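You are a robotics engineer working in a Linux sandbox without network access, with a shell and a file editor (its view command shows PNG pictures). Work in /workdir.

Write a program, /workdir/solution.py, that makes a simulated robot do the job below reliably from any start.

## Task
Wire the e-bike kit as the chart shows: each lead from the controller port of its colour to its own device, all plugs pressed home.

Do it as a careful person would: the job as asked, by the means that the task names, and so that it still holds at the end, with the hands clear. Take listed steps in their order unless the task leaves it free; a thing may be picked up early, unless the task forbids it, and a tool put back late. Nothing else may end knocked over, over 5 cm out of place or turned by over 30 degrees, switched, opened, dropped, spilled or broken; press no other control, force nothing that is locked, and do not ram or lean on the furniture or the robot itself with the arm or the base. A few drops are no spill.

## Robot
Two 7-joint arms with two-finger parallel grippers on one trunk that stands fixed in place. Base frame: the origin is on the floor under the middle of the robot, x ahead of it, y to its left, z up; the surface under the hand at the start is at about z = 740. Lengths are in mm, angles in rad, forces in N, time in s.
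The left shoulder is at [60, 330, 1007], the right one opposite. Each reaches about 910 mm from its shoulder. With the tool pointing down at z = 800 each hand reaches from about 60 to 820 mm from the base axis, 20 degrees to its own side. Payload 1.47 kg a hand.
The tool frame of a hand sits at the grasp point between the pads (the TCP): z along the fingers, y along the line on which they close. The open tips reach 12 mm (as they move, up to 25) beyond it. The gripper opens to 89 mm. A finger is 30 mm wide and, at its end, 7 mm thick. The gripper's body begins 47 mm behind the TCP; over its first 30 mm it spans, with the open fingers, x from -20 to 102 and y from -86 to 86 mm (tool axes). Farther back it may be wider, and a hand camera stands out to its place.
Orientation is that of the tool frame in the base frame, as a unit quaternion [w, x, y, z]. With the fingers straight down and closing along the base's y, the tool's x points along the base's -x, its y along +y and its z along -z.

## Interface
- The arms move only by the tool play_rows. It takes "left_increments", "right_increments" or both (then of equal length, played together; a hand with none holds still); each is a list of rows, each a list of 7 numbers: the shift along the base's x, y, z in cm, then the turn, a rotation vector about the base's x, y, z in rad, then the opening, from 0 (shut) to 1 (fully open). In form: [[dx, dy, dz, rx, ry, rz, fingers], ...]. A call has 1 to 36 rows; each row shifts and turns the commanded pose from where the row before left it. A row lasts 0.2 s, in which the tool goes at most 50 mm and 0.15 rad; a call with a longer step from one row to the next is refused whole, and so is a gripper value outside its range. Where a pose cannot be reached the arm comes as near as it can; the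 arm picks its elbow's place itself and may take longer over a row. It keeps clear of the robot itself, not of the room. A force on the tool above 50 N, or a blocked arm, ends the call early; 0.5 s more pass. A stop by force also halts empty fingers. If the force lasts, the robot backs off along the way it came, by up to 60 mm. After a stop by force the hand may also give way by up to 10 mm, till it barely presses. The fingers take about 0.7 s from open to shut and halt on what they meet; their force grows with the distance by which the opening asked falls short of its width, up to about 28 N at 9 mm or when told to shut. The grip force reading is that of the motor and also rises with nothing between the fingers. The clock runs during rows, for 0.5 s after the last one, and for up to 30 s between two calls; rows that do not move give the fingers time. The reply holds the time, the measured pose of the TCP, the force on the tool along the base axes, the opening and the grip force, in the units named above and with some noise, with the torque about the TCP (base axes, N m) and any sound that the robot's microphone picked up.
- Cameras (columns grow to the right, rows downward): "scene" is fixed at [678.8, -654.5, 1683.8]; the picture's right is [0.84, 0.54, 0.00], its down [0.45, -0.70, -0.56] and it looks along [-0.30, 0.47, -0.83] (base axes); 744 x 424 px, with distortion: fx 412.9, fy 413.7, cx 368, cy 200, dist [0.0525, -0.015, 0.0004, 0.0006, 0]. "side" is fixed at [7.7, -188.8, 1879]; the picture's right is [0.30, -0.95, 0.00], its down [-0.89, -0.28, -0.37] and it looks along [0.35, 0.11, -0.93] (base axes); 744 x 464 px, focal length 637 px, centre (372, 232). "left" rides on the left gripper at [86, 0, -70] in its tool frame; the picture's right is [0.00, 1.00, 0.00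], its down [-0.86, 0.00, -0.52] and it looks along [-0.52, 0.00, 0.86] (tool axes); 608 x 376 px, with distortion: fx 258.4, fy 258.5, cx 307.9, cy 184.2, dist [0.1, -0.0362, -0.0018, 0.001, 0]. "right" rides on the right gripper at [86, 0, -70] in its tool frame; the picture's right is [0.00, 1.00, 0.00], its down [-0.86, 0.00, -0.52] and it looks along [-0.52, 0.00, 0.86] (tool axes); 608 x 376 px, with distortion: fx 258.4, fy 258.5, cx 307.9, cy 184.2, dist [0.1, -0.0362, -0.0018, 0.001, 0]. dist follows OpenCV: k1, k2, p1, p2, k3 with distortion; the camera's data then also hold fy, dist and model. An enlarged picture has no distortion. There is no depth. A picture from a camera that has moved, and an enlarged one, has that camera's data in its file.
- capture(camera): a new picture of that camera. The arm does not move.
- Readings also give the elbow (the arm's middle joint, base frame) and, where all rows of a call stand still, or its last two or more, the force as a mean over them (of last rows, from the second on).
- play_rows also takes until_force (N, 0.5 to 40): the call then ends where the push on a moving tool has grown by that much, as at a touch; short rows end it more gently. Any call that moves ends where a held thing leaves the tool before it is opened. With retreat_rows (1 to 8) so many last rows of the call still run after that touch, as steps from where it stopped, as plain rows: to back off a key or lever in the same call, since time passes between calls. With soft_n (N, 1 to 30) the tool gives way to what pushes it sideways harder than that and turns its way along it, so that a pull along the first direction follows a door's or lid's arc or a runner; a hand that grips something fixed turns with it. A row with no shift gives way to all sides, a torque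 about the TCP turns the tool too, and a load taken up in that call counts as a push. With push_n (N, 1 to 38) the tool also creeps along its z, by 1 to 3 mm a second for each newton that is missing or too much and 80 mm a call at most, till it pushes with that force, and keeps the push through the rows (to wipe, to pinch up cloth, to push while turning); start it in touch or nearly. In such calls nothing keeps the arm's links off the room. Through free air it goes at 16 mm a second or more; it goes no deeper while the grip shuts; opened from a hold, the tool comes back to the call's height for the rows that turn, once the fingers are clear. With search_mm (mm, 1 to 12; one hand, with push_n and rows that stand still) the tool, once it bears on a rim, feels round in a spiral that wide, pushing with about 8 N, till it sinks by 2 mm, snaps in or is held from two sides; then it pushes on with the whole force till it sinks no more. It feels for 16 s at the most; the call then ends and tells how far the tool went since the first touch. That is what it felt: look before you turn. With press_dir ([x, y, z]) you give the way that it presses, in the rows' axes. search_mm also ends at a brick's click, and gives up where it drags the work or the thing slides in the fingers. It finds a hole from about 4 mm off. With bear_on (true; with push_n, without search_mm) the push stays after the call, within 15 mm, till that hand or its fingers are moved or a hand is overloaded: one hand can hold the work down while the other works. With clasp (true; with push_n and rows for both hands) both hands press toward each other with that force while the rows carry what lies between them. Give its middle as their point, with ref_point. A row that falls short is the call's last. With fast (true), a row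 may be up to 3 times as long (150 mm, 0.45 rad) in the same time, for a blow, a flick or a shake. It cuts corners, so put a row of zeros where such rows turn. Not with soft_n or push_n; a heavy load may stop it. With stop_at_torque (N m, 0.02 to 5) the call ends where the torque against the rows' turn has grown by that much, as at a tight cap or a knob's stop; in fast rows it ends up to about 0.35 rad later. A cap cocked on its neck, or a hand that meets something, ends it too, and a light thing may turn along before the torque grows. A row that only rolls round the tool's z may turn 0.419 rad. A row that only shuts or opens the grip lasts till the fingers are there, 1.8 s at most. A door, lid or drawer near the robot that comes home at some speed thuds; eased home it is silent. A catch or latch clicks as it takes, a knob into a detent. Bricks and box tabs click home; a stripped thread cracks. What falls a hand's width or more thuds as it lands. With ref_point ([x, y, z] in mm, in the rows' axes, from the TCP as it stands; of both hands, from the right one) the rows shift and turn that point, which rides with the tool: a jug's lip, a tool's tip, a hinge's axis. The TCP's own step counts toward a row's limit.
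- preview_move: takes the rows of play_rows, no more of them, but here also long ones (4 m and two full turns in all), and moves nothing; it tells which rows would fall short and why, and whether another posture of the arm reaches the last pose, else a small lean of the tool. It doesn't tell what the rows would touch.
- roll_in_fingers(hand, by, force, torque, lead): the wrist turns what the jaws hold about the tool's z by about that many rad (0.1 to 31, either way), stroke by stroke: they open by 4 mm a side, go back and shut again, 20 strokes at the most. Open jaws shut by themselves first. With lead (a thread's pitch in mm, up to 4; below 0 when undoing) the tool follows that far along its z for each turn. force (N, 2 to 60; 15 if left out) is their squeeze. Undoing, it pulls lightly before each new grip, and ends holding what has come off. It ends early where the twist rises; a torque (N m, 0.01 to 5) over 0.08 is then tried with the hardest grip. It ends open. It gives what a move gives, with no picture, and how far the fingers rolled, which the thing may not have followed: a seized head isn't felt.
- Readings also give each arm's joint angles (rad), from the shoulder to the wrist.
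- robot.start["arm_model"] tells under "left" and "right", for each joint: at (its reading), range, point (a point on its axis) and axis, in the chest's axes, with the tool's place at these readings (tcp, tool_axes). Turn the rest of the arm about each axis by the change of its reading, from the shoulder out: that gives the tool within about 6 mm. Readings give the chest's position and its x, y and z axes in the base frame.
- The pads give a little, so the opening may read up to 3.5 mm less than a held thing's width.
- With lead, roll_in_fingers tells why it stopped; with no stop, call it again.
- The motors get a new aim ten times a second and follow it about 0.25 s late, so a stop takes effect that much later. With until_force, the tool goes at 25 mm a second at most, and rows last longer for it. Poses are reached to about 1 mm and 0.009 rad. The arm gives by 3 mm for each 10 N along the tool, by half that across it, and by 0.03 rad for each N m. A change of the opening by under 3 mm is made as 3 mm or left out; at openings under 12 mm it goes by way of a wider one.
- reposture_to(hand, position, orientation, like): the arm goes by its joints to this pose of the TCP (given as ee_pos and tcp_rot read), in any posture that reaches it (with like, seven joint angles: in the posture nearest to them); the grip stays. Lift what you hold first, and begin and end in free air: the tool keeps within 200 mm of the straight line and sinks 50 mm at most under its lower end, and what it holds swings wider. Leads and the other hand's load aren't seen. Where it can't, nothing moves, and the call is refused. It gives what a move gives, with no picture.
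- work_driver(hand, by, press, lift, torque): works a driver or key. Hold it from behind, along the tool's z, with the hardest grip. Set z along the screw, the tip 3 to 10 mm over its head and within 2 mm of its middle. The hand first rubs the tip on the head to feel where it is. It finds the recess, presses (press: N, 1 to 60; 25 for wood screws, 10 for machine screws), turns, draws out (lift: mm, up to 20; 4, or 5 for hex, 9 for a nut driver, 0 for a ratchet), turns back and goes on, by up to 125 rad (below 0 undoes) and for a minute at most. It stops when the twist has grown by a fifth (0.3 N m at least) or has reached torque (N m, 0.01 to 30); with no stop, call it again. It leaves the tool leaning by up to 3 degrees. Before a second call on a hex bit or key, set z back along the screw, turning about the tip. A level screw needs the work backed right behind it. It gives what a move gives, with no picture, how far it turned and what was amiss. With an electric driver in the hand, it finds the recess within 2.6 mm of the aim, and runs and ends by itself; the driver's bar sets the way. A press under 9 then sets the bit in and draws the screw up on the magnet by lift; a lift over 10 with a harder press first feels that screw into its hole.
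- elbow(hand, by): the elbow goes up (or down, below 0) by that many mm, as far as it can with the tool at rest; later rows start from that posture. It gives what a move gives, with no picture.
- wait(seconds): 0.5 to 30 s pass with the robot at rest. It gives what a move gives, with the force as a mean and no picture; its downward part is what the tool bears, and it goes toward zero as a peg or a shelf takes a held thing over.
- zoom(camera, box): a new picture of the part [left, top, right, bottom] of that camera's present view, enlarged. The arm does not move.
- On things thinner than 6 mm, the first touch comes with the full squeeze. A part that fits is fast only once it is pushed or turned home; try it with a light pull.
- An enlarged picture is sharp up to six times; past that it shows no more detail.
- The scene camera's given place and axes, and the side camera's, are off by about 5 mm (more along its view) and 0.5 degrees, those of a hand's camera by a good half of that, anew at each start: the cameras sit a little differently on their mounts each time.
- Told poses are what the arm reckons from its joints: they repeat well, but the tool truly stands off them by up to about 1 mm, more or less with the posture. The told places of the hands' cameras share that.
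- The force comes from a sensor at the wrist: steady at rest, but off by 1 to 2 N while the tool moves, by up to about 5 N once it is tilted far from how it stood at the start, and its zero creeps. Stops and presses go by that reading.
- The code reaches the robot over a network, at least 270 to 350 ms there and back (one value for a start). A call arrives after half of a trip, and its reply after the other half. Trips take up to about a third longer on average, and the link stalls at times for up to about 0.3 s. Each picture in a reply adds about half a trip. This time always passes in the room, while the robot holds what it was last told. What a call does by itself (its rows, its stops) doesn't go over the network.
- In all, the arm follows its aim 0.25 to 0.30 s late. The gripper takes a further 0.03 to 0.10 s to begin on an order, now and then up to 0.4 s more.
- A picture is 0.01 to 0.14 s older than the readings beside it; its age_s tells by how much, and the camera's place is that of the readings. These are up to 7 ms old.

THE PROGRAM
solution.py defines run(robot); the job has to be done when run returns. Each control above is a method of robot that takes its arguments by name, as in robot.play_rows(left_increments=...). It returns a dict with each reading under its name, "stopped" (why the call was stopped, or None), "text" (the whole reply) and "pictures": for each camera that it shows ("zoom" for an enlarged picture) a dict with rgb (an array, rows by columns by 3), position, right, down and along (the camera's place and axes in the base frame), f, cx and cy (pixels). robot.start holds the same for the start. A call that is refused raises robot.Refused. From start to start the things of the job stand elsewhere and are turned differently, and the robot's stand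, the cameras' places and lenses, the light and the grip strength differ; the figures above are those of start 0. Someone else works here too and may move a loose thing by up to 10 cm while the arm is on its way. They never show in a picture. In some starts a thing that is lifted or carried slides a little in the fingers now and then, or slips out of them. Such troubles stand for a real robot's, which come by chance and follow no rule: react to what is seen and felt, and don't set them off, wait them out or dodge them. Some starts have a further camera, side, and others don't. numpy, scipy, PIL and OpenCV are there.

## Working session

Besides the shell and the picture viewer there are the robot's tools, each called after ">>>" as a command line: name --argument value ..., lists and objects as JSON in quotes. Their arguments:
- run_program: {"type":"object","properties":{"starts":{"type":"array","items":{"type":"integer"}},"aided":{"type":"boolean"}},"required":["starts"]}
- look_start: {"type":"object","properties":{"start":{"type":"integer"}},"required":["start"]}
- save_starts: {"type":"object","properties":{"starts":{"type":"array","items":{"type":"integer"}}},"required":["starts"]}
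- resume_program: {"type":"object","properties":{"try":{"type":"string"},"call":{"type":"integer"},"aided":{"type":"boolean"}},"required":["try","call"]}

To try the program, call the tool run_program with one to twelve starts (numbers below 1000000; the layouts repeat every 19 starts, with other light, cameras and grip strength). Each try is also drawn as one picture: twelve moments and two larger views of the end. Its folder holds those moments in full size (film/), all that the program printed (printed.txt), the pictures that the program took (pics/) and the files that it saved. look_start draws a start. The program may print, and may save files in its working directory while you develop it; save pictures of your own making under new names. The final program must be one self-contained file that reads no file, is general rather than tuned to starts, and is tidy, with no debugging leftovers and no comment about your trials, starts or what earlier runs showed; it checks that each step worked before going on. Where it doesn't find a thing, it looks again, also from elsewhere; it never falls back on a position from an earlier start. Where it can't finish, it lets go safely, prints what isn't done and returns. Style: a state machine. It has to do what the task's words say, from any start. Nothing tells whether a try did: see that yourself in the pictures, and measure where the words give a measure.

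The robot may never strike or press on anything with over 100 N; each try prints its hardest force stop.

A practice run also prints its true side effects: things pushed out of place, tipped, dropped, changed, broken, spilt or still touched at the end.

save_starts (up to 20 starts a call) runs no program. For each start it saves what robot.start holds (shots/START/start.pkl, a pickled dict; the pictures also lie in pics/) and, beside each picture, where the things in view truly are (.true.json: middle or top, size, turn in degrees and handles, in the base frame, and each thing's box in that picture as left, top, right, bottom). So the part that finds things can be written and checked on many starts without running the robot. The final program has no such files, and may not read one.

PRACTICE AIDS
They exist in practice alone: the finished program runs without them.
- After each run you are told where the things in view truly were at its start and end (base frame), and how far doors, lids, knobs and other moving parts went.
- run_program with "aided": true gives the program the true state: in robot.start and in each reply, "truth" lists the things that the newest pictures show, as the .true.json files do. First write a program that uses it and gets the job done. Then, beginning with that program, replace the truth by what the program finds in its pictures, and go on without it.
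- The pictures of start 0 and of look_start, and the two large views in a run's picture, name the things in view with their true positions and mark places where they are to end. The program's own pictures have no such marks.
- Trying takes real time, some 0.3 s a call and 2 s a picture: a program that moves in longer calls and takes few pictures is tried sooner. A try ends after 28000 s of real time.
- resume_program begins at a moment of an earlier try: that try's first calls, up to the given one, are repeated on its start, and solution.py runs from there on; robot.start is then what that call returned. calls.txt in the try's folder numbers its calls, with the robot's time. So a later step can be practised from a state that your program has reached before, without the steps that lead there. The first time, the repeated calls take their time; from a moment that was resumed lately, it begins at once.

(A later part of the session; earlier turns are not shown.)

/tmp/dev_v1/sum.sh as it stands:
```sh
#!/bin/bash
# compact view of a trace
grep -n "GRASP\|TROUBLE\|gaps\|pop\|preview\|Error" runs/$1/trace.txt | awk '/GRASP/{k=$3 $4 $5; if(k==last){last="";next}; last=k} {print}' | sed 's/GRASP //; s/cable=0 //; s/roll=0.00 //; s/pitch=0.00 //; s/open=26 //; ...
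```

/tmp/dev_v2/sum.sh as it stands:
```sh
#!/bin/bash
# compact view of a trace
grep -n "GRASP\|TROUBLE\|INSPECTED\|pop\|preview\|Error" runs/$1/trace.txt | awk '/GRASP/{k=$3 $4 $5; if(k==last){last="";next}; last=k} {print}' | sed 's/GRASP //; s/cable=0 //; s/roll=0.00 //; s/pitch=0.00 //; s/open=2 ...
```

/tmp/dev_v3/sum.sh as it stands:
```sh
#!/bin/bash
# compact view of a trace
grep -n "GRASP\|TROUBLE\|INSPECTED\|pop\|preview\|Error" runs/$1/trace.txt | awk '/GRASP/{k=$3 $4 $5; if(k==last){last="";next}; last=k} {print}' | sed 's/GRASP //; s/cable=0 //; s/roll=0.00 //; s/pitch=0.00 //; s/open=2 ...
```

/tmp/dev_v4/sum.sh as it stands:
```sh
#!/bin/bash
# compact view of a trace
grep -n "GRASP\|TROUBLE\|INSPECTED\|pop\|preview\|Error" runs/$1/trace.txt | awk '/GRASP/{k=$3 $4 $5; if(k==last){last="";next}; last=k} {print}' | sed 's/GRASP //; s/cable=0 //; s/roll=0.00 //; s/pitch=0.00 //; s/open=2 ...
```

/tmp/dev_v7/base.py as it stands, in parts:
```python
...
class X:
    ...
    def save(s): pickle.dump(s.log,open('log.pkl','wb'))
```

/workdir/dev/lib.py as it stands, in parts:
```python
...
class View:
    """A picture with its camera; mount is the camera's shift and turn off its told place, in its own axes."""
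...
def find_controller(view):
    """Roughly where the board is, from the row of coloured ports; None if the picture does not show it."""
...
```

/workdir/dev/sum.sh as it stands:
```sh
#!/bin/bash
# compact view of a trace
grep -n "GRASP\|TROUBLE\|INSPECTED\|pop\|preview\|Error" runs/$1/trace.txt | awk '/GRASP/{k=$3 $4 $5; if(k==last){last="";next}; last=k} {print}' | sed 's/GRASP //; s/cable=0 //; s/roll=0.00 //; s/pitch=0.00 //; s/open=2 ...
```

>>> run_program --starts '[3803,3804,3806,3807,3808,3812,3813,3814,3815,3816,3817,3818]'

```text
start 3803: the program ran to its end; ended at 1455 s after 740 calls; force stops 0; side effects: none; picture: runs/030_start3803/film.png
truly, at the start (base frame, mm): red lead middle [331.0, 186.0, 743.0]; red plug middle [333.0, 4.0, 747.0], turned -177.0 degrees; red plug middle [314.0, 367.0, 747.0], turned 3.0 degrees; green lead middle [523.0, -269.0, 743.0]; green plug middle [530.0, -87.0, 747.0], turned -4.0 degrees; green plug middle [501.0, -449.0, 747.0], turned 175.0 degrees; white lead middle [531.0, 160.0, 743.0]; white plug middle [548.0, -21.0, 747.0], turned -173.0 degrees; white plug middle [500.0, 339.0, 747.0], turned 8.0 degrees; purple lead middle [395.0, -370.0, 743.0]; purple plug middle [370.0, -190.0, 747.0], turned 6.0 degrees; purple plug middle [406.0, -551.0, 747.0], turned -175.0 degrees; orange lead middle [470.0, -217.0, 743.0]; orange plug middle [465.0, -35.0, 747.0], turned 0.0 degrees; orange plug middle [462.0, -399.0, 747.0], turned 179.0 degrees; yellow lead middle [471.0, 221.0, 743.0]
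truly, at the end (base frame, mm): red lead middle [509.0, 220.0, 768.0]; red plug middle [572.0, 78.0, 776.0], turned -93.0 degrees; red plug middle [572.0, 362.0, 776.0], turned -74.0 degrees; green lead middle [495.0, 130.0, 765.0]; green plug middle [572.0, 255.0, 776.0], turned 83.0 degrees; green plug middle [572.0, 6.0, 776.0], turned -90.0 degrees; white lead middle [473.0, 104.0, 757.0]; white plug middle [572.0, 42.0, 776.0], turned -122.0 degrees; white plug middle [572.0, 165.0, 776.0], turned -80.0 degrees; purple lead middle [474.0, -138.0, 759.0]; purple plug middle [572.0, -66.0, 776.0], turned -97.0 degrees; purple plug middle [572.0, -210.0, 776.0], turned -91.0 degrees; orange lead middle [499.0, -158.0, 759.0]; orange plug middle [572.0, -30.0, 776.0], turned -90.0 degrees; orange plug middle [572.0, -285.0, 776.0], turned -92.0 degrees; yellow lead middle [497.0, -231.0, 767.0]
All seven leads are wired.

start 3804: the program ran to its end; ended at 1431 s after 734 calls; force stops 0; side effects: none; picture: runs/030_start3804/film.png
truly, at the start (base frame, mm): red lead middle [415.0, 243.0, 743.0]; red plug middle [371.0, 66.0, 747.0], turned 168.0 degrees; red plug middle [444.0, 422.0, 747.0], turned -11.0 degrees; green lead middle [524.0, -300.0, 743.0]; green plug middle [554.0, -121.0, 747.0], turned -11.0 degrees; green plug middle [480.0, -477.0, 747.0], turned 168.0 degrees; white lead middle [545.0, 223.0, 743.0]; white plug middle [550.0, 41.0, 748.0], turned -21.0 degrees; white plug middle [538.0, 405.0, 747.0], turned 175.0 degrees; purple lead middle [373.0, -398.0, 743.0]; purple plug middle [363.0, -217.0, 747.0], turned 4.0 degrees; purple plug middle [389.0, -580.0, 747.0], turned -176.0 degrees; orange lead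 middle [477.0, -379.0, 743.0]; orange plug middle [512.0, -200.0, 747.0], turned -8.0 degrees; orange plug middle [458.0, -559.0, 747.0], turned 171.0 degrees; yellow lead middle [520.0, 52.0, 744.0]
truly, at the end (base frame, mm): red lead middle [509.0, 169.0, 767.0]; red plug middle [572.0, 28.0, 776.0], turned -89.0 degrees; red plug middle [572.0, 312.0, 776.0], turned -89.0 degrees; green lead middle [496.0, 82.0, 766.0]; green plug middle [572.0, 205.0, 776.0], turned -90.0 degrees; green plug middle [572.0, -44.0, 776.0], turned -90.0 degrees; white lead middle [473.0, 52.0, 758.0]; white plug middle [572.0, -8.0, 776.0], turned -91.0 degrees; white plug middle [572.0, 115.0, 776.0], turned -85.0 degrees; purple lead middle [474.0, -191.0, 761.0]; purple plug middle [572.0, -116.0, 776.0], turned -86.0 degrees; purple plug middle [572.0, -260.0, 776.0], turned -91.0 degrees; orange lead middle [497.0, -208.0, 760.0]; orange plug middle [572.0, -80.0, 776.0], turned -89.0 degrees; orange plug middle [572.0, -335.0, 776.0], turned -93.0 degrees; yellow lead middle [501.0, -281.0, 759.0]
All seven leads are wired.

start 3806: the program ran to its end; ended at 2011 s after 1184 calls; force stops 0; side effects: none; picture: runs/030_start3806/film.png
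truly, at the start (base frame, mm): red lead middle [346.0, 150.0, 743.0]; red plug middle [357.0, -31.0, 747.0], turned -175.0 degrees; red plug middle [321.0, 331.0, 747.0], turned 6.0 degrees; green lead middle [487.0, -296.0, 743.0]; green plug middle [442.0, -119.0, 747.0], turned 12.0 degrees; green plug middle [517.0, -475.0, 747.0], turned -169.0 degrees; white lead middle [483.0, 206.0, 744.0]; white plug middle [493.0, 24.0, 747.0], turned -175.0 degrees; white plug middle [459.0, 386.0, 747.0], turned -4.0 degrees; purple lead middle [292.0, -289.0, 743.0]; purple plug middle [293.0, -107.0, 747.0], turned -2.0 degrees; purple plug middle [276.0, -470.0, 747.0], turned 177.0 degrees; orange lead middle [409.0, -303.0, 743.0]; orange plug middle [406.0, -121.0, 747.0], turned -1.0 degrees; orange plug middle [409.0, -486.0, 747.0], turned -174.0 degrees; yellow lead middle [449.0, 275.0, 743.0]
truly, at the end (base frame, mm): red lead middle [459.0, 219.0, 772.0]; red plug middle [522.0, 78.0, 776.0], turned -83.0 degrees; red plug middle [522.0, 362.0, 776.0], turned -90.0 degrees; green lead middle [443.0, 134.0, 766.0]; green plug middle [522.0, 255.0, 776.0], turned -86.0 degrees; white lead middle [431.0, 157.0, 757.0]; white plug middle [522.0, 42.0, 776.0], turned 95.0 degrees; white plug middle [376.0, 304.0, 747.0], turned -107.0 degrees; purple lead middle [424.0, -138.0, 759.0]; purple plug middle [522.0, -66.0, 776.0], turned 87.0 degrees; purple plug middle [522.0, -210.0, 776.0], turned 96.0 degrees; orange lead middle [448.0, -157.0, 759.0]; orange plug middle [522.0, -30.0, 776.0], turned 87.0 degrees; orange plug middle [522.0, -285.0, 776.0], turned -87.0 degrees; yellow lead middle [448.0, -231.0, 763.0]; yellow plug middle [522.0, -360.0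, 776.0], turned -91.0 degrees
Not plugged in: headlamp

start 3807: the program ran to its end; ended at 1243 s after 661 calls; force stops 0; side effects: none; picture: runs/030_start3807/film.png
truly, at the start (base frame, mm): red lead middle [414.0, 371.0, 744.0]; red plug middle [346.0, 200.0, 747.0], turned 165.0 degrees; red plug middle [465.0, 545.0, 747.0], turned -16.0 degrees; green lead middle [486.0, -222.0, 743.0]; green plug middle [484.0, -40.0, 747.0], turned -1.0 degrees; green plug middle [474.0, -403.0, 747.0], turned 178.0 degrees; white lead middle [442.0, 265.0, 743.0]; white plug middle [435.0, 83.0, 747.0], turned 180.0 degrees; white plug middle [435.0, 447.0, 747.0], turned -14.0 degrees; purple lead middle [374.0, -336.0, 743.0]; purple plug middle [318.0, -167.0, 751.0], turned 147.0 degrees; purple plug middle [408.0, -514.0, 747.0], turned -164.0 degrees; orange lead middle [415.0, -167.0, 743.0]; orange plug middle [434.0, 14.0, 747.0], turned -8.0 degrees; orange plug middle [383.0, -346.0, 747.0], turned 172.0 degrees; yellow lead middle [401.0, 224.0, 743.0]
truly, at the end (base frame, mm): red lead middle [460.0, 270.0, 768.0]; red plug middle [522.0, 128.0, 776.0], turned -92.0 degrees; red plug middle [522.0, 412.0, 776.0], turned -88.0 degrees; green lead middle [444.0, 181.0, 767.0]; green plug middle [522.0, 305.0, 776.0], turned 88.0 degrees; green plug middle [522.0, 56.0, 776.0], turned -95.0 degrees; white lead middle [423.0, 145.0, 760.0]; white plug middle [522.0, 92.0, 776.0], turned -94.0 degrees; white plug middle [522.0, 215.0, 776.0], turned -90.0 degrees; purple lead middle [425.0, -87.0, 757.0]; purple plug middle [522.0, -16.0, 776.0], turned 89.0 degrees; purple plug middle [522.0, -160.0, 776.0], turned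 -93.0 degrees; orange lead middle [448.0, -108.0, 759.0]; orange plug middle [522.0, 20.0, 776.0], turned -88.0 degrees; orange plug middle [522.0, -235.0, 776.0], turned 104.0 degrees; yellow lead middle [448.0, -181.0, 764.0]
All seven leads are wired.

start 3808: the program ran to its end; ended at 1452 s after 737 calls; force stops 0; side effects: none; picture: runs/030_start3808/film.png
truly, at the start (base frame, mm): red lead middle [400.0, 256.0, 745.0]; red plug middle [348.0, 82.0, 747.0], turned 165.0 degrees; red plug middle [434.0, 434.0, 747.0], turned -13.0 degrees; green lead middle [474.0, -365.0, 743.0]; green plug middle [480.0, -183.0, 747.0], turned -4.0 degrees; green plug middle [454.0, -546.0, 747.0], turned 176.0 degrees; white lead middle [516.0, 248.0, 743.0]; white plug middle [519.0, 57.0, 747.0], turned 174.0 degrees; white plug middle [554.0, 419.0, 747.0], turned -6.0 degrees; purple lead middle [335.0, -394.0, 744.0]; purple plug middle [316.0, -216.0, 748.0], turned -24.0 degrees; purple plug middle [328.0, -574.0, 747.0], turned 180.0 degrees; orange lead middle [345.0, -330.0, 743.0]; orange plug middle [275.0, -167.0, 747.0], turned 28.0 degrees; orange plug middle [398.0, -503.0, 747.0], turned -159.0 degrees; yellow lead middle [391.0, 205.0, 744.0]
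truly, at the end (base frame, mm): red lead middle [461.0, 170.0, 771.0]; red plug middle [522.0, 28.0, 776.0], turned 89.0 degrees; red plug middle [522.0, 312.0, 776.0], turned 90.0 degrees; green lead middle [446.0, 81.0, 760.0]; green plug middle [522.0, 205.0, 776.0], turned 97.0 degrees; green plug middle [522.0, -44.0, 776.0], turned -90.0 degrees; white lead middle [430.0, 70.0, 759.0]; white plug middle [522.0, -8.0, 776.0], turned -58.0 degrees; white plug middle [522.0, 115.0, 776.0], turned -92.0 degrees; purple lead middle [426.0, -191.0, 760.0]; purple plug middle [522.0, -116.0, 776.0], turned -106.0 degrees; purple plug middle [522.0, -260.0, 776.0], turned -88.0 degrees; orange lead middle [444.0, -206.0, 766.0]; orange plug middle [522.0, -80.0, 776.0], turned 95.0 degrees; orange plug middle [522.0, -335.0, 776.0], turned 92.0 degrees; yellow lead middle [450.0, -282.0, 759.0]
All seven leads are wired.

start 3812: the program ran to its end; ended at 1339 s after 688 calls; force stops 0; side effects: none; picture: runs/030_start3812/film.png
truly, at the start (base frame, mm): red lead middle [428.0, 259.0, 743.0]; red plug middle [394.0, 80.0, 747.0], turned 176.0 degrees; red plug middle [460.0, 439.0, 747.0], turned -11.0 degrees; green lead middle [563.0, -299.0, 745.0]; green plug middle [557.0, -120.0, 747.0], turned -173.0 degrees; green plug middle [547.0, -479.0, 747.0], turned -8.0 degrees; white lead middle [558.0, 209.0, 743.0]; white plug middle [570.0, 27.0, 747.0], turned -174.0 degrees; white plug middle [533.0, 389.0, 747.0], turned 6.0 degrees; purple lead middle [469.0, -230.0, 743.0]; purple plug middle [512.0, -54.0, 747.0], turned -16.0 degrees; purple plug middle [412.0, -403.0, 747.0], turned 164.0 degrees; orange lead middle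 [547.0, -402.0, 744.0]; orange plug middle [510.0, -226.0, 747.0], turned 13.0 degrees; orange plug middle [575.0, -582.0, 747.0], turned -164.0 degrees; yellow lead middle [443.0, 143.0, 743.0]
truly, at the end (base frame, mm): red lead middle [560.0, 170.0, 768.0]; red plug middle [622.0, 28.0, 776.0], turned -95.0 degrees; red plug middle [622.0, 312.0, 776.0], turned 85.0 degrees; green lead middle [547.0, 79.0, 765.0]; green plug middle [622.0, 205.0, 776.0], turned 88.0 degrees; green plug middle [622.0, -44.0, 776.0], turned -91.0 degrees; white lead middle [523.0, 54.0, 757.0]; white plug middle [622.0, -8.0, 776.0], turned 97.0 degrees; white plug middle [622.0, 115.0, 776.0], turned -88.0 degrees; purple lead middle [524.0, -188.0, 759.0]; purple plug middle [622.0, -116.0, 776.0], turned 83.0 degrees; purple plug middle [622.0, -260.0, 776.0], turned -92.0 degrees; orange lead middle [551.0, -208.0, 763.0]; orange plug middle [622.0, -80.0, 776.0], turned 91.0 degrees; orange plug middle [622.0, -335.0, 776.0], turned 90.0 degrees; yellow lead middle [549.0, -281.0, 762.0]
All seven leads are wired.

start 3813: the program ran to its end; ended at 1549 s after 788 calls; force stops 0; side effects: none; picture: runs/030_start3813/film.png
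truly, at the start (base frame, mm): red lead middle [373.0, 232.0, 743.0]; red plug middle [396.0, 51.0, 747.0], turned -171.0 degrees; red plug middle [337.0, 410.0, 747.0], turned 10.0 degrees; green lead middle [533.0, -349.0, 743.0]; green plug middle [491.0, -167.0, 747.0], turned 28.0 degrees; green plug middle [514.0, -531.0, 747.0], turned 32.0 degrees; white lead middle [488.0, 169.0, 743.0]; white plug middle [493.0, -12.0, 747.0], turned -176.0 degrees; white plug middle [468.0, 350.0, 747.0], turned 4.0 degrees; purple lead middle [364.0, -221.0, 743.0]; purple plug middle [335.0, -42.0, 747.0], turned 7.0 degrees; purple plug middle [378.0, -403.0, 747.0], turned -174.0 degrees; orange lead middle [491.0, -276.0, 743.0]; orange plug middle [459.0, -97.0, 747.0], turned 8.0 degrees; orange plug middle [508.0, -457.0, 747.0], turned -173.0 degrees; yellow lead middle [530.0, 147.0, 743.0]
truly, at the end (base frame, mm): red lead middle [510.0, 169.0, 766.0]; red plug middle [572.0, 28.0, 776.0], turned -92.0 degrees; red plug middle [572.0, 312.0, 776.0], turned -85.0 degrees; green lead middle [491.0, 83.0, 757.0]; green plug middle [572.0, 205.0, 776.0], turned -43.0 degrees; green plug middle [572.0, -44.0, 776.0], turned 110.0 degrees; white lead middle [472.0, 53.0, 760.0]; white plug middle [572.0, -8.0, 776.0], turned -93.0 degrees; white plug middle [572.0, 115.0, 776.0], turned -86.0 degrees; purple lead middle [474.0, -188.0, 760.0]; purple plug middle [572.0, -116.0, 776.0], turned 85.0 degrees; purple plug middle [572.0, -260.0, 776.0], turned -95.0 degrees; orange lead middle [499.0, -207.0, 758.0]; orange plug middle [572.0, -80.0, 776.0], turned -62.0 degrees; orange plug middle [572.0, -335.0, 776.0], turned -96.0 degrees; yellow lead middle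 [498.0, -282.0, 764.0]
All seven leads are wired.

start 3814: the program ran to its end; ended at 1525 s after 795 calls; force stops 0; side effects: none; picture: runs/030_start3814/film.png
truly, at the start (base frame, mm): red lead middle [288.0, 194.0, 743.0]; red plug middle [300.0, 13.0, 747.0], turned -174.0 degrees; red plug middle [262.0, 374.0, 747.0], turned 6.0 degrees; green lead middle [480.0, -277.0, 745.0]; green plug middle [509.0, -97.0, 747.0], turned -17.0 degrees; green plug middle [448.0, -455.0, 747.0], turned 174.0 degrees; white lead middle [449.0, 197.0, 743.0]; white plug middle [404.0, 21.0, 747.0], turned 167.0 degrees; white plug middle [481.0, 377.0, 747.0], turned -12.0 degrees; purple lead middle [309.0, -319.0, 743.0]; purple plug middle [293.0, -138.0, 747.0], turned 3.0 degrees; purple plug middle [311.0, -501.0, 747.0], turned -178.0 degrees; orange lead middle [498.0, -214.0, 743.0]; orange plug middle [476.0, -34.0, 747.0], turned 5.0 degrees; orange plug middle [504.0, -395.0, 747.0], turned -177.0 degrees; yellow lead middle [467.0, 92.0, 743.0]
truly, at the end (base frame, mm): red lead middle [459.0, 219.0, 768.0]; red plug middle [522.0, 78.0, 776.0], turned 91.0 degrees; red plug middle [522.0, 362.0, 776.0], turned -102.0 degrees; green lead middle [445.0, 130.0, 768.0]; green plug middle [522.0, 255.0, 776.0], turned 91.0 degrees; green plug middle [522.0, 6.0, 776.0], turned 91.0 degrees; white lead middle [423.0, 104.0, 758.0]; white plug middle [522.0, 42.0, 776.0], turned -97.0 degrees; white plug middle [522.0, 165.0, 776.0], turned -88.0 degrees; purple lead middle [424.0, -138.0, 760.0]; purple plug middle [522.0, -66.0, 776.0], turned 88.0 degrees; purple plug middle [522.0, -210.0, 776.0], turned -90.0 degrees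; orange lead middle [449.0, -158.0, 759.0]; orange plug middle [522.0, -30.0, 776.0], turned 91.0 degrees; orange plug middle [522.0, -285.0, 776.0], turned -86.0 degrees; yellow lead middle [449.0, -230.0, 762.0]
All seven leads are wired.

start 3815: the program ran to its end; ended at 1316 s after 688 calls; force stops 0; side effects: none; picture: runs/030_start3815/film.png
truly, at the start (base frame, mm): red lead middle [400.0, 143.0, 743.0]; red plug middle [382.0, -38.0, 747.0], turned 176.0 degrees; red plug middle [402.0, 325.0, 747.0], turned -3.0 degrees; green lead middle [582.0, -400.0, 745.0]; green plug middle [540.0, -223.0, 747.0], turned 16.0 degrees; green plug middle [643.0, -572.0, 747.0], turned -164.0 degrees; white lead middle [508.0, 70.0, 743.0]; white plug middle [547.0, -107.0, 747.0], turned -166.0 degrees; white plug middle [454.0, 244.0, 747.0], turned 15.0 degrees; purple lead middle [414.0, -330.0, 743.0]; purple plug middle [404.0, -149.0, 747.0], turned 1.0 degrees; purple plug middle [410.0, -512.0, 747.0], turned -179.0 degrees; orange lead middle [584.0, -375.0, 743.0]; orange plug middle [585.0, -193.0, 747.0], turned -2.0 degrees; orange plug middle [568.0, -556.0, 747.0], turned 177.0 degrees; yellow lead middle [584.0, 170.0, 743.0]
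truly, at the end (base frame, mm): red lead middle [559.0, 169.0, 768.0]; red plug middle [622.0, 28.0, 776.0], turned 102.0 degrees; red plug middle [622.0, 312.0, 776.0], turned -87.0 degrees; green lead middle [545.0, 77.0, 767.0]; green plug middle [622.0, 205.0, 776.0], turned -104.0 degrees; green plug middle [622.0, -44.0, 776.0], turned -88.0 degrees; white lead middle [523.0, 53.0, 758.0]; white plug middle [622.0, -8.0, 776.0], turned -89.0 degrees; white plug middle [622.0, 115.0, 776.0], turned -86.0 degrees; purple lead middle [524.0, -188.0, 760.0]; purple plug middle [622.0, -116.0, 776.0], turned 90.0 degrees; purple plug middle [622.0, -260.0, 776.0], turned -84.0 degrees; orange lead middle [555.0, -211.0, 760.0]; orange plug middle [622.0, -80.0, 776.0], turned 89.0 degrees; orange plug middle [622.0, -335.0, 776.0], turned -93.0 degrees; yellow lead middle [559.0, -277.0, 761.0]
All seven leads are wired.

start 3816: the program ran to its end; ended at 1562 s after 778 calls; force stops 0; side effects: none; picture: runs/030_start3816/film.png
truly, at the start (base frame, mm): red lead middle [344.0, 230.0, 743.0]; red plug middle [330.0, 49.0, 747.0], turned 177.0 degrees; red plug middle [344.0, 412.0, 747.0], turned -2.0 degrees; green lead middle [533.0, -140.0, 743.0]; green plug middle [551.0, 41.0, 747.0], turned -8.0 degrees; green plug middle [500.0, -319.0, 747.0], turned 172.0 degrees; white lead middle [543.0, 349.0, 745.0]; white plug middle [544.0, 165.0, 747.0], turned 171.0 degrees; white plug middle [592.0, 525.0, 747.0], turned -9.0 degrees; purple lead middle [369.0, -156.0, 744.0]; purple plug middle [415.0, 20.0, 747.0], turned -15.0 degrees; purple plug middle [322.0, -331.0, 747.0], turned 165.0 degrees; orange lead middle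 [498.0, -244.0, 744.0]; orange plug middle [540.0, -68.0, 747.0], turned -13.0 degrees; orange plug middle [462.0, -423.0, 747.0], turned 167.0 degrees; yellow lead middle [493.0, 204.0, 743.0]
truly, at the end (base frame, mm): red lead middle [509.0, 269.0, 770.0]; red plug middle [572.0, 128.0, 776.0], turned -103.0 degrees; red plug middle [572.0, 412.0, 776.0], turned 28.0 degrees; green lead middle [493.0, 180.0, 769.0]; green plug middle [572.0, 305.0, 776.0], turned -86.0 degrees; green plug middle [572.0, 56.0, 776.0], turned -90.0 degrees; white lead middle [470.0, 156.0, 759.0]; white plug middle [572.0, 92.0, 776.0], turned 91.0 degrees; white plug middle [572.0, 215.0, 776.0], turned -88.0 degrees; purple lead middle [475.0, -85.0, 759.0]; purple plug middle [572.0, -16.0, 776.0], turned 89.0 degrees; purple plug middle [572.0, -160.0, 776.0], turned 150.0 degrees; orange lead middle [498.0, -107.0, 760.0]; orange plug middle [572.0, 20.0, 776.0], turned 90.0 degrees; orange plug middle [572.0, -235.0, 776.0], turned -93.0 degrees; yellow lead middle [499.0, -182.0, 762.0]
All seven leads are wired.

start 3817: the program ran to its end; ended at 159 s after 48 calls; force stops 0; side effects: none; picture: runs/030_start3817/film.png
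truly, at the start (base frame, mm): red lead middle [322.0, 461.0, 743.0]; red plug middle [304.0, 284.0, 747.0], turned 179.0 degrees; red plug middle [352.0, 639.0, 747.0], turned -17.0 degrees; green lead middle [425.0, -166.0, 743.0]; green plug middle [431.0, 16.0, 747.0], turned -4.0 degrees; green plug middle [405.0, -347.0, 747.0], turned 175.0 degrees; white lead middle [449.0, 280.0, 743.0]; white plug middle [468.0, 99.0, 747.0], turned -174.0 degrees; white plug middle [425.0, 460.0, 747.0], turned 7.0 degrees; purple lead middle [260.0, -196.0, 743.0]; purple plug middle [254.0, -15.0, 747.0], turned 0.0 degrees; purple plug middle [251.0, -378.0, 747.0], turned 179.0 degrees; orange lead middle [397.0, -98.0, 743.0]; orange plug middle [414.0, 83.0, 747.0], turned -7.0 degrees; orange plug middle [366.0, -277.0, 747.0], turned 172.0 degrees; yellow lead middle [358.0, 377.0, 743.0]
truly, at the end (base frame, mm): red lead middle [322.0, 461.0, 743.0]; red plug middle [304.0, 284.0, 747.0], turned 179.0 degrees; red plug middle [352.0, 639.0, 747.0], turned -17.0 degrees; green lead middle [425.0, -166.0, 743.0]; green plug middle [431.0, 16.0, 747.0], turned -4.0 degrees; green plug middle [405.0, -347.0, 747.0], turned 175.0 degrees; white lead middle [449.0, 280.0, 743.0]; white plug middle [468.0, 99.0, 747.0], turned -174.0 degrees; white plug middle [425.0, 460.0, 747.0], turned 7.0 degrees; purple lead middle [260.0, -196.0, 743.0]; purple plug middle [254.0, -15.0, 747.0], turned 0.0 degrees; purple plug middle [251.0, -378.0, 747.0], turned 179.0 degrees; orange lead middle [397.0, -98.0, 743.0]; orange plug middle [414.0, 83.0, 747.0], turned -7.0 degrees; orange plug middle [366.0, -277.0, 747.0], turned 172.0 degrees; yellow lead middle [358.0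, 377.0, 743.0]
Not plugged in: red, white, green, orange, purple, yellow, blue, headlamp, display, battery, tail lamp, horn, throttle, pedal sensor
raceback (most recent call last):
  File "solution.py", line 1582, in run
    try: j.run(); out=[]; _pics(j,out,'end'); _pk.dump(out,open('probe.pkl','wb'))
                          ~~~~~^^^^^^^^^^^^^
  File "solution.py", line 1573, in _pics
    pose=j.lookout(middle,235.,0.15).shifted((14.-d)*heading(j.board.yaw))
         ~~~~~~~~~^^^^^^^^^^^^^^^^^^
  File "solution.py", line 1224, in lookout
    pose = Pose(self.board.point(u, 14.0, up), self.board.yaw, -tilt * heading(self.board.yaw + np.pi / 2))
                ^^^^^^^^^^^^^^^^
AttributeError: 'NoneType' object has no attribute 'point'

start 3818: the program ran to its end; ended at 1289 s after 677 calls; force stops 0; side effects: none; picture: runs/030_start3818/film.png
truly, at the start (base frame, mm): red lead middle [359.0, 315.0, 743.0]; red plug middle [374.0, 134.0, 747.0], turned -173.0 degrees; red plug middle [330.0, 495.0, 747.0], turned 7.0 degrees; green lead middle [546.0, -207.0, 743.0]; green plug middle [531.0, -30.0, 747.0], turned 0.0 degrees; green plug middle [521.0, -394.0, 747.0], turned 178.0 degrees; white lead middle [490.0, 220.0, 744.0]; white plug middle [480.0, 39.0, 747.0], turned -2.0 degrees; white plug middle [491.0, 402.0, 747.0], turned 177.0 degrees; purple lead middle [360.0, -228.0, 743.0]; purple plug middle [345.0, -47.0, 747.0], turned 3.0 degrees; purple plug middle [359.0, -410.0, 747.0], turned -178.0 degrees; orange lead middle [502.0, -276.0, 743.0]; orange plug middle [525.0, -96.0, 747.0], turned -9.0 degrees; orange plug middle [465.0, -454.0, 747.0], turned 170.0 degrees; yellow lead middle [482.0, 260.0,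 743.0]
truly, at the end (base frame, mm): red lead middle [509.0, 269.0, 770.0]; red plug middle [572.0, 128.0, 776.0], turned 79.0 degrees; red plug middle [572.0, 412.0, 776.0], turned -89.0 degrees; green lead middle [493.0, 178.0, 767.0]; green plug middle [572.0, 305.0, 776.0], turned 88.0 degrees; green plug middle [572.0, 56.0, 776.0], turned -90.0 degrees; white lead middle [473.0, 139.0, 763.0]; white plug middle [572.0, 92.0, 776.0], turned 84.0 degrees; white plug middle [572.0, 215.0, 776.0], turned -90.0 degrees; purple lead middle [474.0, -88.0, 760.0]; purple plug middle [572.0, -16.0, 776.0], turned -93.0 degrees; purple plug middle [572.0, -160.0, 776.0], turned -92.0 degrees; orange lead middle [499.0, -107.0, 759.0]; orange plug middle [572.0, 20.0, 776.0], turned 89.0 degrees; orange plug middle [572.0, -235.0, 776.0], turned -91.0 degrees; yellow lead middle [499.0, -181.0, 760.0]
All seven leads are wired.
```

```bash
cd /workdir; head -60 runs/030_start3817/trace.txt | cut -c1-140; ls runs/030_start3817/pics | head -40; python3 - <<'E'
import glob
from PIL import Image
fs=sorted(glob.glob('/workdir/runs/030_start3817/pics/*.png'))[:9]
im=Image.new('RGB',(608*3,376*3))
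for i,f in enumerate(fs): im.paste(Image.open(f).resize((608,376)),(608*(i%3),376*(i//3)))
im.save('/tmp/m.png')
E
```

```text
== FIND_BOARD #0
== SURVEY #0
     #1 t7 r n26 uf=None -> (-605,152,260.6) F[0.8, 0.6, -0.2] w88.8 j7 -0.61  
     #2 t15 l n36 uf=None -> (69,61,216.5) F[0.3, 0.1, 0.3] w88.8 j7 -1.19  
     #3 t19 l n13 uf=None -> (-9,63,167.2) F[0.0, 0.2, 0.0] w88.8 j7 -2.46  
     #4 capture left 
     #5 t28 l n36 uf=None -> (236,58,167.2) F[0.0, 0.2, -0.1] w88.8 j7 1.40  
     #6 t30 l n9 uf=None -> (290,56,167.7) F[-0.2, -0.1, 0.4] w88.8 j7 2.29  
     #7 capture left 
     #8 t34 l n10 uf=None -> (250,150,149.3) F[0.3, 0.1, -0.4] w88.8 j7 1.21  
     #9 capture left 
     #10 t38 l n13 uf=None -> (446,189,259.9) F[0.0, 0.2, 0.2] w88.8 j7 -0.63  
     #11 t44 r n26 uf=None -> (-1,63,165.4) F[0.2, 0.0, -0.1] w88.8 j7 -2.13  
     #12 capture right 
     #13 t47 r n7 uf=None -> (-248,63,166.5) F[0.1, 0.1, -0.2] w88.8 j7 -2.53  
     #14 capture right 
     #15 t56 r n36 uf=None -> (-250,150,148.0) F[0.3, -0.3, -0.1] w88.8 j7 1.62  
     #16 capture right 
== FIND_BOARD #16
== SURVEY #16
     #17 t61 r n14 uf=None -> (-606,151,260.5) F[0.3, 0.2, 0.1] w88.8 j7 -0.55  
     #18 t67 l n25 uf=None -> (-8,62,166.4) F[0.2, 0.0, 0.5] w88.8 j7 -2.46  
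     #19 capture left 
     #20 t76 l n36 uf=None -> (237,57,166.1) F[-0.1, -0.5, 0.3] w88.8 j7 1.55  
     #21 t79 l n9 uf=None -> (292,55,166.1) F[0.2, -0.1, 0.7] w88.8 j7 2.45  
     #22 capture left 
     #23 t82 l n10 uf=None -> (250,150,149.6) F[0.2, -0.1, 0.6] w88.8 j7 1.47  
     #24 capture left 
     #25 t86 l n13 uf=None -> (446,188,260.2) F[-0.3, 0.0, 0.2] w88.8 j7 -0.38  
     #26 t92 r n26 uf=None -> (-2,64,165.0) F[0.6, 0.3, -0.6] w88.8 j7 -2.17  
     #27 capture right 
     #28 t95 r n7 uf=None -> (-247,62,166.3) F[0.4, 0.6, 0.0] w88.8 j7 -2.51  
     #29 capture right 
     #30 t104 r n36 uf=None -> (-250,150,148.4) F[0.2, 0.5, -0.3] w88.8 j7 1.76  
     #31 capture right 
== FIND_BOARD #31
== SURVEY #31
     #32 t110 r n14 uf=None -> (-606,151,260.2) F[0.2, 0.3, -0.2] w88.8 j7 -0.47  
     #33 t116 l n25 uf=None -> (-8,64,166.7) F[-0.5, 0.5, 0.6] w88.8 j7 -2.48  
     #34 capture left 
     #35 t125 l n36 uf=None -> (237,58,167.3) F[0.0, -0.7, 0.6] w88.8 j7 1.66  
     #36 t128 l n9 uf=None -> (291,57,166.2) F[-0.1, -0.4, 0.7] w88.8 j7 2.53  
     #37 capture left 
     #38 t131 l n10 uf=None -> (250,150,151.2) F[-0.1, 0.1, 0.6] w88.8 j7 1.74  
     #39 capture left 
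     #40 t135 l n13 uf=None -> (446,188,259.8) F[-0.3, -0.5, 0.3] w88.8 j7 -0.04  
     #41 t141 r n26 uf=None -> (-2,64,165.4) F[0.6, 0.3, -0.2] w88.8 j7 -2.23  
     #42 capture right 
     #43 t144 r n7 uf=None -> (-247,63,166.3) F[0.9, 0.3, -0.1] w88.8 j7 -2.48  
     #44 capture right 
     #45 t153 r n36 uf=None -> (-250,150,148.3) F[0.5, 0.0, -0.2] w88.8 j7 1.89  
     #46 capture right 
== FINISH #46
     #47 t155 l n3 uf=None -> [ 330.2  479.8 1000.1] F[-0.3, 0.1, 0.5] w88.8 j7 0.09  
     #48 t159 r n14 uf=None -> [ 329.9 -480.5 1000.1] F[0.8, 0.7, -0.1] w88.8 j7 -0.30  
Traceback (most recent call last):
  File "solution.py", line 1582, in run
    try: j.run(); out=[]; _pics(j,out,'end'); _pk.dump(out,open('probe.pkl','wb'))
                          ~~~~~^^^^^^^^^^^^^
  File "solution.py", line 1573, in _pics
000_left.json
000_left.png
000_right.json
000_right.png
000_scene.json
000_scene.png
000_side.json
000_side.png
006_left.json
006_left.png
010_left.json
010_left.png
013_left.json
013_left.png
017_right.json
017_right.png
019_right.json
019_right.png
022_right.json
022_right.png
027_left.json
027_left.png
031_left.json
031_left.png
034_left.json
034_left.png
038_right.json
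038_right.png
040_right.json
040_right.png
043_right.json
043_right.png
048_left.json
048_left.png
052_left.json
052_left.png
054_left.json
054_left.png
059_right.json
059_right.png
```

View /tmp/m.png

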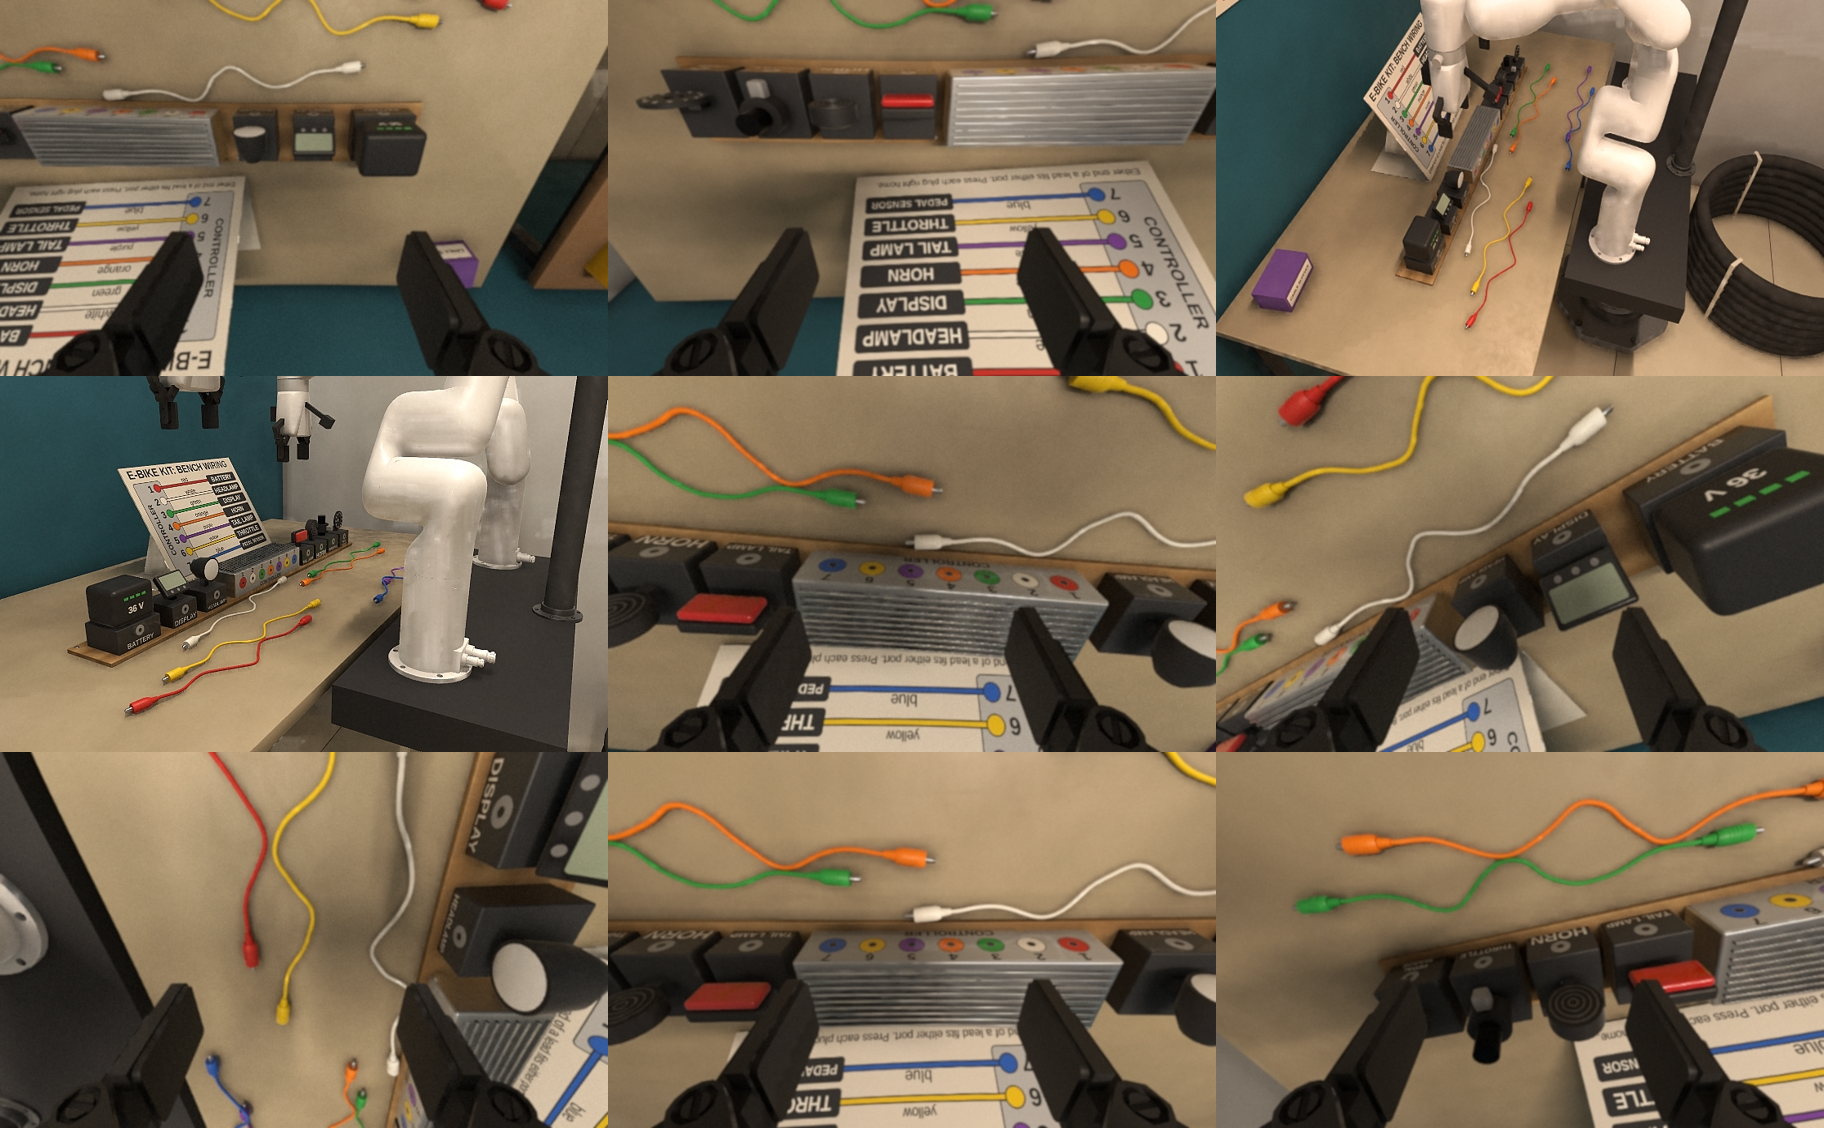

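```bash
cd /workdir; cat > /tmp/t1.py <<'E'
import sys,json,glob,numpy as np
sys.path.insert(0,'/workdir/dev')
from lib import *
from PIL import Image
def load(f):
    j=json.load(open(f[:-4]+'.json')); j['rgb']=np.array(Image.open(f).convert('RGB')); return j
if __name__=='__main__':
  fs=sorted(glob.glob('/workdir/runs/030_start3817/pics/*.png'))[:10]
  print({k:v for k,v in load(fs[0]).items() if k!='rgb'})
  for f in fs: print(f[-14:],find_controller(View(load(f))))
E
python3 /tmp/t1.py; ls shots | wc -l
```

```text
{'position': [370.9, 393.1, 1174.6], 'right': [-0.0008, 1.0, -0.0003], 'down': [0.8557, 0.0008, 0.5175], 'along': [0.5175, 0.0001, -0.8557], 'f': 258.4, 'cx': 307.9, 'cy': 184.2, 'fy': 258.5, 'dist': [0.1, -0.0362, -0.0018, 0.001, 0], 'model': 'radial', 'age_s': 0.037}
s/000_left.png None
/000_right.png None
/000_scene.png None
s/000_side.png Board(x=np.float64(502.0), y=np.float64(88.0), yaw=np.float64(-0.03490658503988659))
s/006_left.png Board(x=np.float64(488.0), y=np.float64(118.0), yaw=np.float64(0.0))
s/010_left.png None
s/013_left.png None
/017_right.png Board(x=np.float64(484.0), y=np.float64(118.0), yaw=np.float64(0.03490658503988659))
/019_right.png None
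/022_right.png None
39
```

```bash
cd /workdir; cat > /tmp/t2.py <<'E'
import sys; sys.path.insert(0,'/tmp')
from t1 import *
import pickle,os,re
truth={}
for f in glob.glob('/workdir/runs/0[123]*/snap.pkl'):
    s=int(re.search(r'start(\d+)',f).group(1)); truth.setdefault(s%19,None)
    if truth[s%19] is None: truth[s%19]=pickle.load(open(f,'rb'))['board']
seen=set()
for d in sorted(glob.glob('/workdir/runs/0[123]*/pics'))+sorted(glob.glob('/workdir/shots/*/pics')):
    s=int(re.findall(r'\d+',d)[-1])
    if s in seen or not os.path.exists(d+'/000_left.png'): continue
    if 'runs' in d and int(d.split('/')[3][:3]) in (14,15,16,21,22,24,25,26,28,29): continue
    seen.add(s); t=truth[s%19]; out=[]
    for c in ('left','right','scene','side'):
        f=d+'/000_%s.png'%c
        if not os.path.exists(f): out.append('%-14s'%'n/a'); continue
        b=find_controller(View(load(f)))
        out.append('%-14s'%('-' if b is None else '%+.0f,%+.0f,%+.0f'%(b.x-t[0],b.y-t[1],np.degrees(b.yaw-t[2]))))
    print('%5d L%2d'%(s,s%19),*out,flush=True)
E
time python3 /tmp/t2.py | sort -k2,3 -s
```

```text
    0 L 0 -5,-1,+0       +3,-1,+0       -              +1,+7,+0      
   19 L 0 -1,-3,+0       -              -              -3,+3,+0      
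 1900 L 0 -1,+5,+0       -1,+5,+0       -              -             
   38 L 0 -              +1,+3,+0       -              +1,+13,+0     
    1 L 1 +1,-4,-0       -1,-4,-0       -7,-2,-0       +3,+4,-0      
   20 L 1 -3,-2,-0       +3,+4,-0       -              +1,+0,-0      
 1901 L 1 +1,-2,-0       -1,+0,-0       +9,-2,-0       +1,+6,-0      
    2 L 2 +2,-7,-0       +0,-1,-0       -              +4,-3,-0      
   21 L 2 +8,-3,-0       +0,+5,-0       -              +8,-13,-0     
 1902 L 2 +0,-1,-0       +4,+1,-0       +10,-7,-0      -             
    3 L 3 +5,-2,-0       +3,-0,-0       -              +11,-12,-0    
   22 L 3 +9,-6,-0       +1,+2,-0       -              -3,+2,-0      
   98 L 3 +3,+2,-0       +1,-2,-0       -              -             
 3803 L 3 +5,-6,-0       +5,+4,-0       -              -             
    4 L 4 +0,+2,-0       +10,-2,-0      -              +12,-16,-0    
   99 L 4 +8,-6,-0       -4,+4,-0       -20,+20,-0     +0,+8,-0      
 3804 L 4 +4,-2,-0       +0,-2,-0       -              -6,-2,-0      
   23 L 4 +0,-0,-0       +4,+2,-0       +8,-0,-0       -             
    5 L 5 -7,+20,-0      +5,+4,-0       -              -             
   24 L 5 -1,+10,-0      -              -1,+14,-0      +3,-12,-0     
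 1905 L 5 -              -              -3,-6,-0       -             
    6 L 6 +2,-5,+0       +2,+3,+0       -              -4,+5,+0      
  101 L 6 -0,-1,+0       +2,-1,+0       -              +12,-5,+0     
 1906 L 6 -0,+1,+0       -2,+1,+0       +4,+9,+0       -             
 3806 L 6 +2,-3,+0       -2,+7,+0       -6,-3,+0       +2,-5,+0      
   25 L 6 -2,+1,+0       -0,+5,+0       -              -2,+5,+0      
    7 L 7 +0,+0,-0       +4,+2,-0       -              -             
   26 L 7 -4,-2,-0       -4,+2,-0       -2,-14,-0      +10,+14,-0    
  102 L 7 +0,+0,-0       +0,+2,-0       -4,+4,-0       -             
 1907 L 7 +2,-4,-0       -6,-2,-0       -              -10,+4,-0     
 3807 L 7 +0,-4,-0       +4,+0,-0       -              -             
    8 L 8 +4,-8,+0       -0,-4,+0       -6,+2,+0       +8,-10,+0     
  103 L 8 -2,-4,+0       -4,-6,+0       -              -             
 1908 L 8 -2,+0,+0       -0,-4,+0       -              -             
 3808 L 8 +4,-4,+0       -2,+0,+0       -              +8,+0,+0      
   27 L 8 +2,+4,+0       -2,-8,+0       -              +6,-14,+0     
    9 L 9 +1,-4,+0       -3,-4,+0       -              +3,-2,+0      
   28 L 9 -1,-6,+0       -1,+4,+0       -              +23,-38,+0    
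 1909 L 9 +3,-4,+0       +7,+0,+0       -              +7,-6,+0      
   29 L10 +2,-4,+0       +2,+0,+0       -              +4,-6,+0      
   10 L10 +4,+0,+0       -2,+6,+0       -              +6,-12,+0     
 1910 L10 -2,-2,+0       +2,+6,+0       -              +2,-10,+0     
   11 L11 +2,-0,+0       -              -              +18,-12,+0    
 1911 L11 +4,-2,+0       +4,-2,+0       -              +16,-20,+0    
   30 L11 -0,+2,+2       -2,-0,+0       -              -             
   12 L12 +10,-8,-0      +8,+6,+2       -              -4,+38,-0     
  107 L12 +2,-2,-0       +2,-4,+2       -              -             
 3812 L12 -0,+0,-0       +6,-4,-0       -              -0,-8,-0      
   31 L12 -0,+2,-0       -4,-4,-0       -              +8,-14,-0     
 1912 L12 -4,+4,-0       +2,-4,-0       -20,-4,-0      -0,-4,-0      
   32 L13 +2,-2,+0       +4,+2,+0       -2,+4,+0       +10,-8,+0     
   13 L13 +4,+2,+0       +4,-0,+0       -              -             
 3813 L13 +4,-4,+0       +2,-4,+0       -              +2,-10,+0     
  108 L13 -2,+2,+0       -0,-4,+0       +8,+2,+0       +10,-28,+0    
 3814 L14 +0,+0,+0       -2,-4,+0       -              -             
  109 L14 +0,-2,+0       +2,+0,+0       -              -             
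 1914 L14 +4,+4,+0       -2,+2,+0       -              -             
   33 L14 -2,+0,+0       +0,+0,+0       -              -             
   14 L14 -2,-2,+0       +6,-2,+0       -              +0,-18,+0     
   15 L15 -1,+1,+0       +1,+7,+0       -              -3,-1,+0      
  110 L15 -1,+5,+0       +3,+9,+0       -              +9,-1,+0      
 3815 L15 -1,-1,+0       +3,-3,+0       -              -             
   34 L15 -1,-5,+0       +3,-1,+0       -              +1,-1,+0      
   16 L16 +0,-3,+0       -2,+1,+0       -              +14,-35,+0    
 3816 L16 +2,-5,+0       +2,+5,+0       -              -             
  111 L16 +4,-3,+0       +4,+3,+0       -              +12,-9,+0     
   35 L16 +4,-9,+0       +2,-1,+0       -              +6,-5,+0      
   17 L17 -              -2,-2,+0       -              -2,+4,+0      
   36 L17 -              -0,-2,+0       -              -12,+6,+0     
  112 L17 -              -              -              +8,-0,+0      
 3817 L17 -              -              -              +18,-32,-2    
  113 L18 -0,-1,+0       -0,+1,+0       +6,+9,+0       +20,-21,+0    
   18 L18 -0,-3,+0       +2,+1,+0       +2,-5,+0       -             
 3818 L18 -0,-3,+0       +2,+3,+0       -              -             
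   37 L18 -4,+1,+0       -0,+1,+0       -              -             
real	1m33.548s
user	1m27.233s
sys	0m6.149s
```

```bash
cd /workdir; bash dev/sum.sh 030_start3806 170; grep -n "PUSHED" runs/030_start3806/trace.txt | grep -v LET_GO
```

```text
28: left white port=white spot=(61,40) yaw=-86 open=20 roll=0.15 lane=140 like=0.94
72: left yellow port=None spot=(135,132) yaw=-109 open=21 like=0.87
101: left white port=headlamp spot=(306,103) yaw=81 open=21 pitch=-0.08 like=0.91
186: TROUBLE push -> LAY_DOWN 
202: left white port=headlamp spot=(202,95) yaw=64 pitch=-0.08 like=0.93
295: TROUBLE push -> LAY_DOWN 
311: left white port=headlamp spot=(199,94) yaw=74 pitch=-0.08 like=0.93
396: TROUBLE push -> LAY_DOWN 
412: left white port=headlamp spot=(207,100) yaw=53 open=21 pitch=-0.08 like=0.89
493: TROUBLE push -> LAY_DOWN 
508: right blue port=blue spot=(-113,187) yaw=110 lane=180 like=0.96
553: right blue port=pedal sensor spot=(-379,108) yaw=-58 open=21 like=0.98
595: left yellow port=None spot=(324,102) yaw=62 like=0.94
622: right green port=None spot=(-96,89) yaw=103 like=0.97
651: right orange port=orange spot=(-101,126) yaw=88 lane=140 like=0.95
696: right orange port=horn spot=(-289,159) yaw=-89 like=0.95
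700: TROUBLE aim -> LET_GO (-301,163)/73/0.46 (-301,162,7.0)/-105/0.58
716: right orange port=horn spot=(-289,162) yaw=-88 like=0.96
756: right yellow port=throttle spot=(61,133) yaw=-70 open=21 lane=140 like=0.94
800: right yellow port=yellow spot=(-65,216) yaw=105 open=20 roll=-0.15 like=0.94
810: TROUBLE take -> LET_GO 
823: right yellow port=None cable=46 spot=(-104,206) yaw=112 open=20 like=0.95
851: right yellow port=yellow spot=(-123,191) yaw=77 like=0.94
892: left white port=headlamp spot=(219,104) yaw=39 pitch=-0.08 like=0.88
995: TROUBLE push -> LAY_DOWN 
1011: left white port=headlamp spot=(231,106) yaw=51 pitch=-0.08 like=0.88
1092: TROUBLE push -> LAY_DOWN 
1107: right purple port=purple spot=(-84,238) yaw=90 lane=140 like=0.92
1152: right purple port=tail lamp spot=(-289,243) yaw=-114 like=0.95
1198: left green port=display spot=(22,87) yaw=100 lane=180 like=0.97
1242: left green port=None cable=130 spot=(119,139) yaw=-79 open=20 like=0.97
1270: left green port=green spot=(116,125) yaw=-77 open=21 like=0.94
1315: left red port=red spot=(6,175) yaw=-86 lane=140 like=0.97
1359: left red port=battery spot=(360,213) yaw=99 pitch=-0.16 like=0.96
1402: TROUBLE choose -> LOOK 
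1420: TROUBLE choose -> LOOK 
1438: TROUBLE choose -> INSPECT 
1448: INSPECTED -> FINISH 13 r:-2.2/0.96 g:-2.2/0.98 r:-2.2/0.96 g:-2.6/0.98 o:-1.6/0.89 b:-2.2/0.98 p:-2.3/0.99 w:-2.9/0.92 y:-0.9/0.89 o:-1.4/0.76 b:-2.0/0.98 p:-2.0/0.
185:   PUSHED LAY_DOWN calls 68 grip 25.6
294:   PUSHED LAY_DOWN calls 76 grip 26.3
395:   PUSHED LAY_DOWN calls 68 grip 25.8
492:   PUSHED LAY_DOWN calls 64 grip 26.0
994:   PUSHED LAY_DOWN calls 86 grip 26.1
1091:   PUSHED LAY_DOWN calls 64 grip 25.7
```

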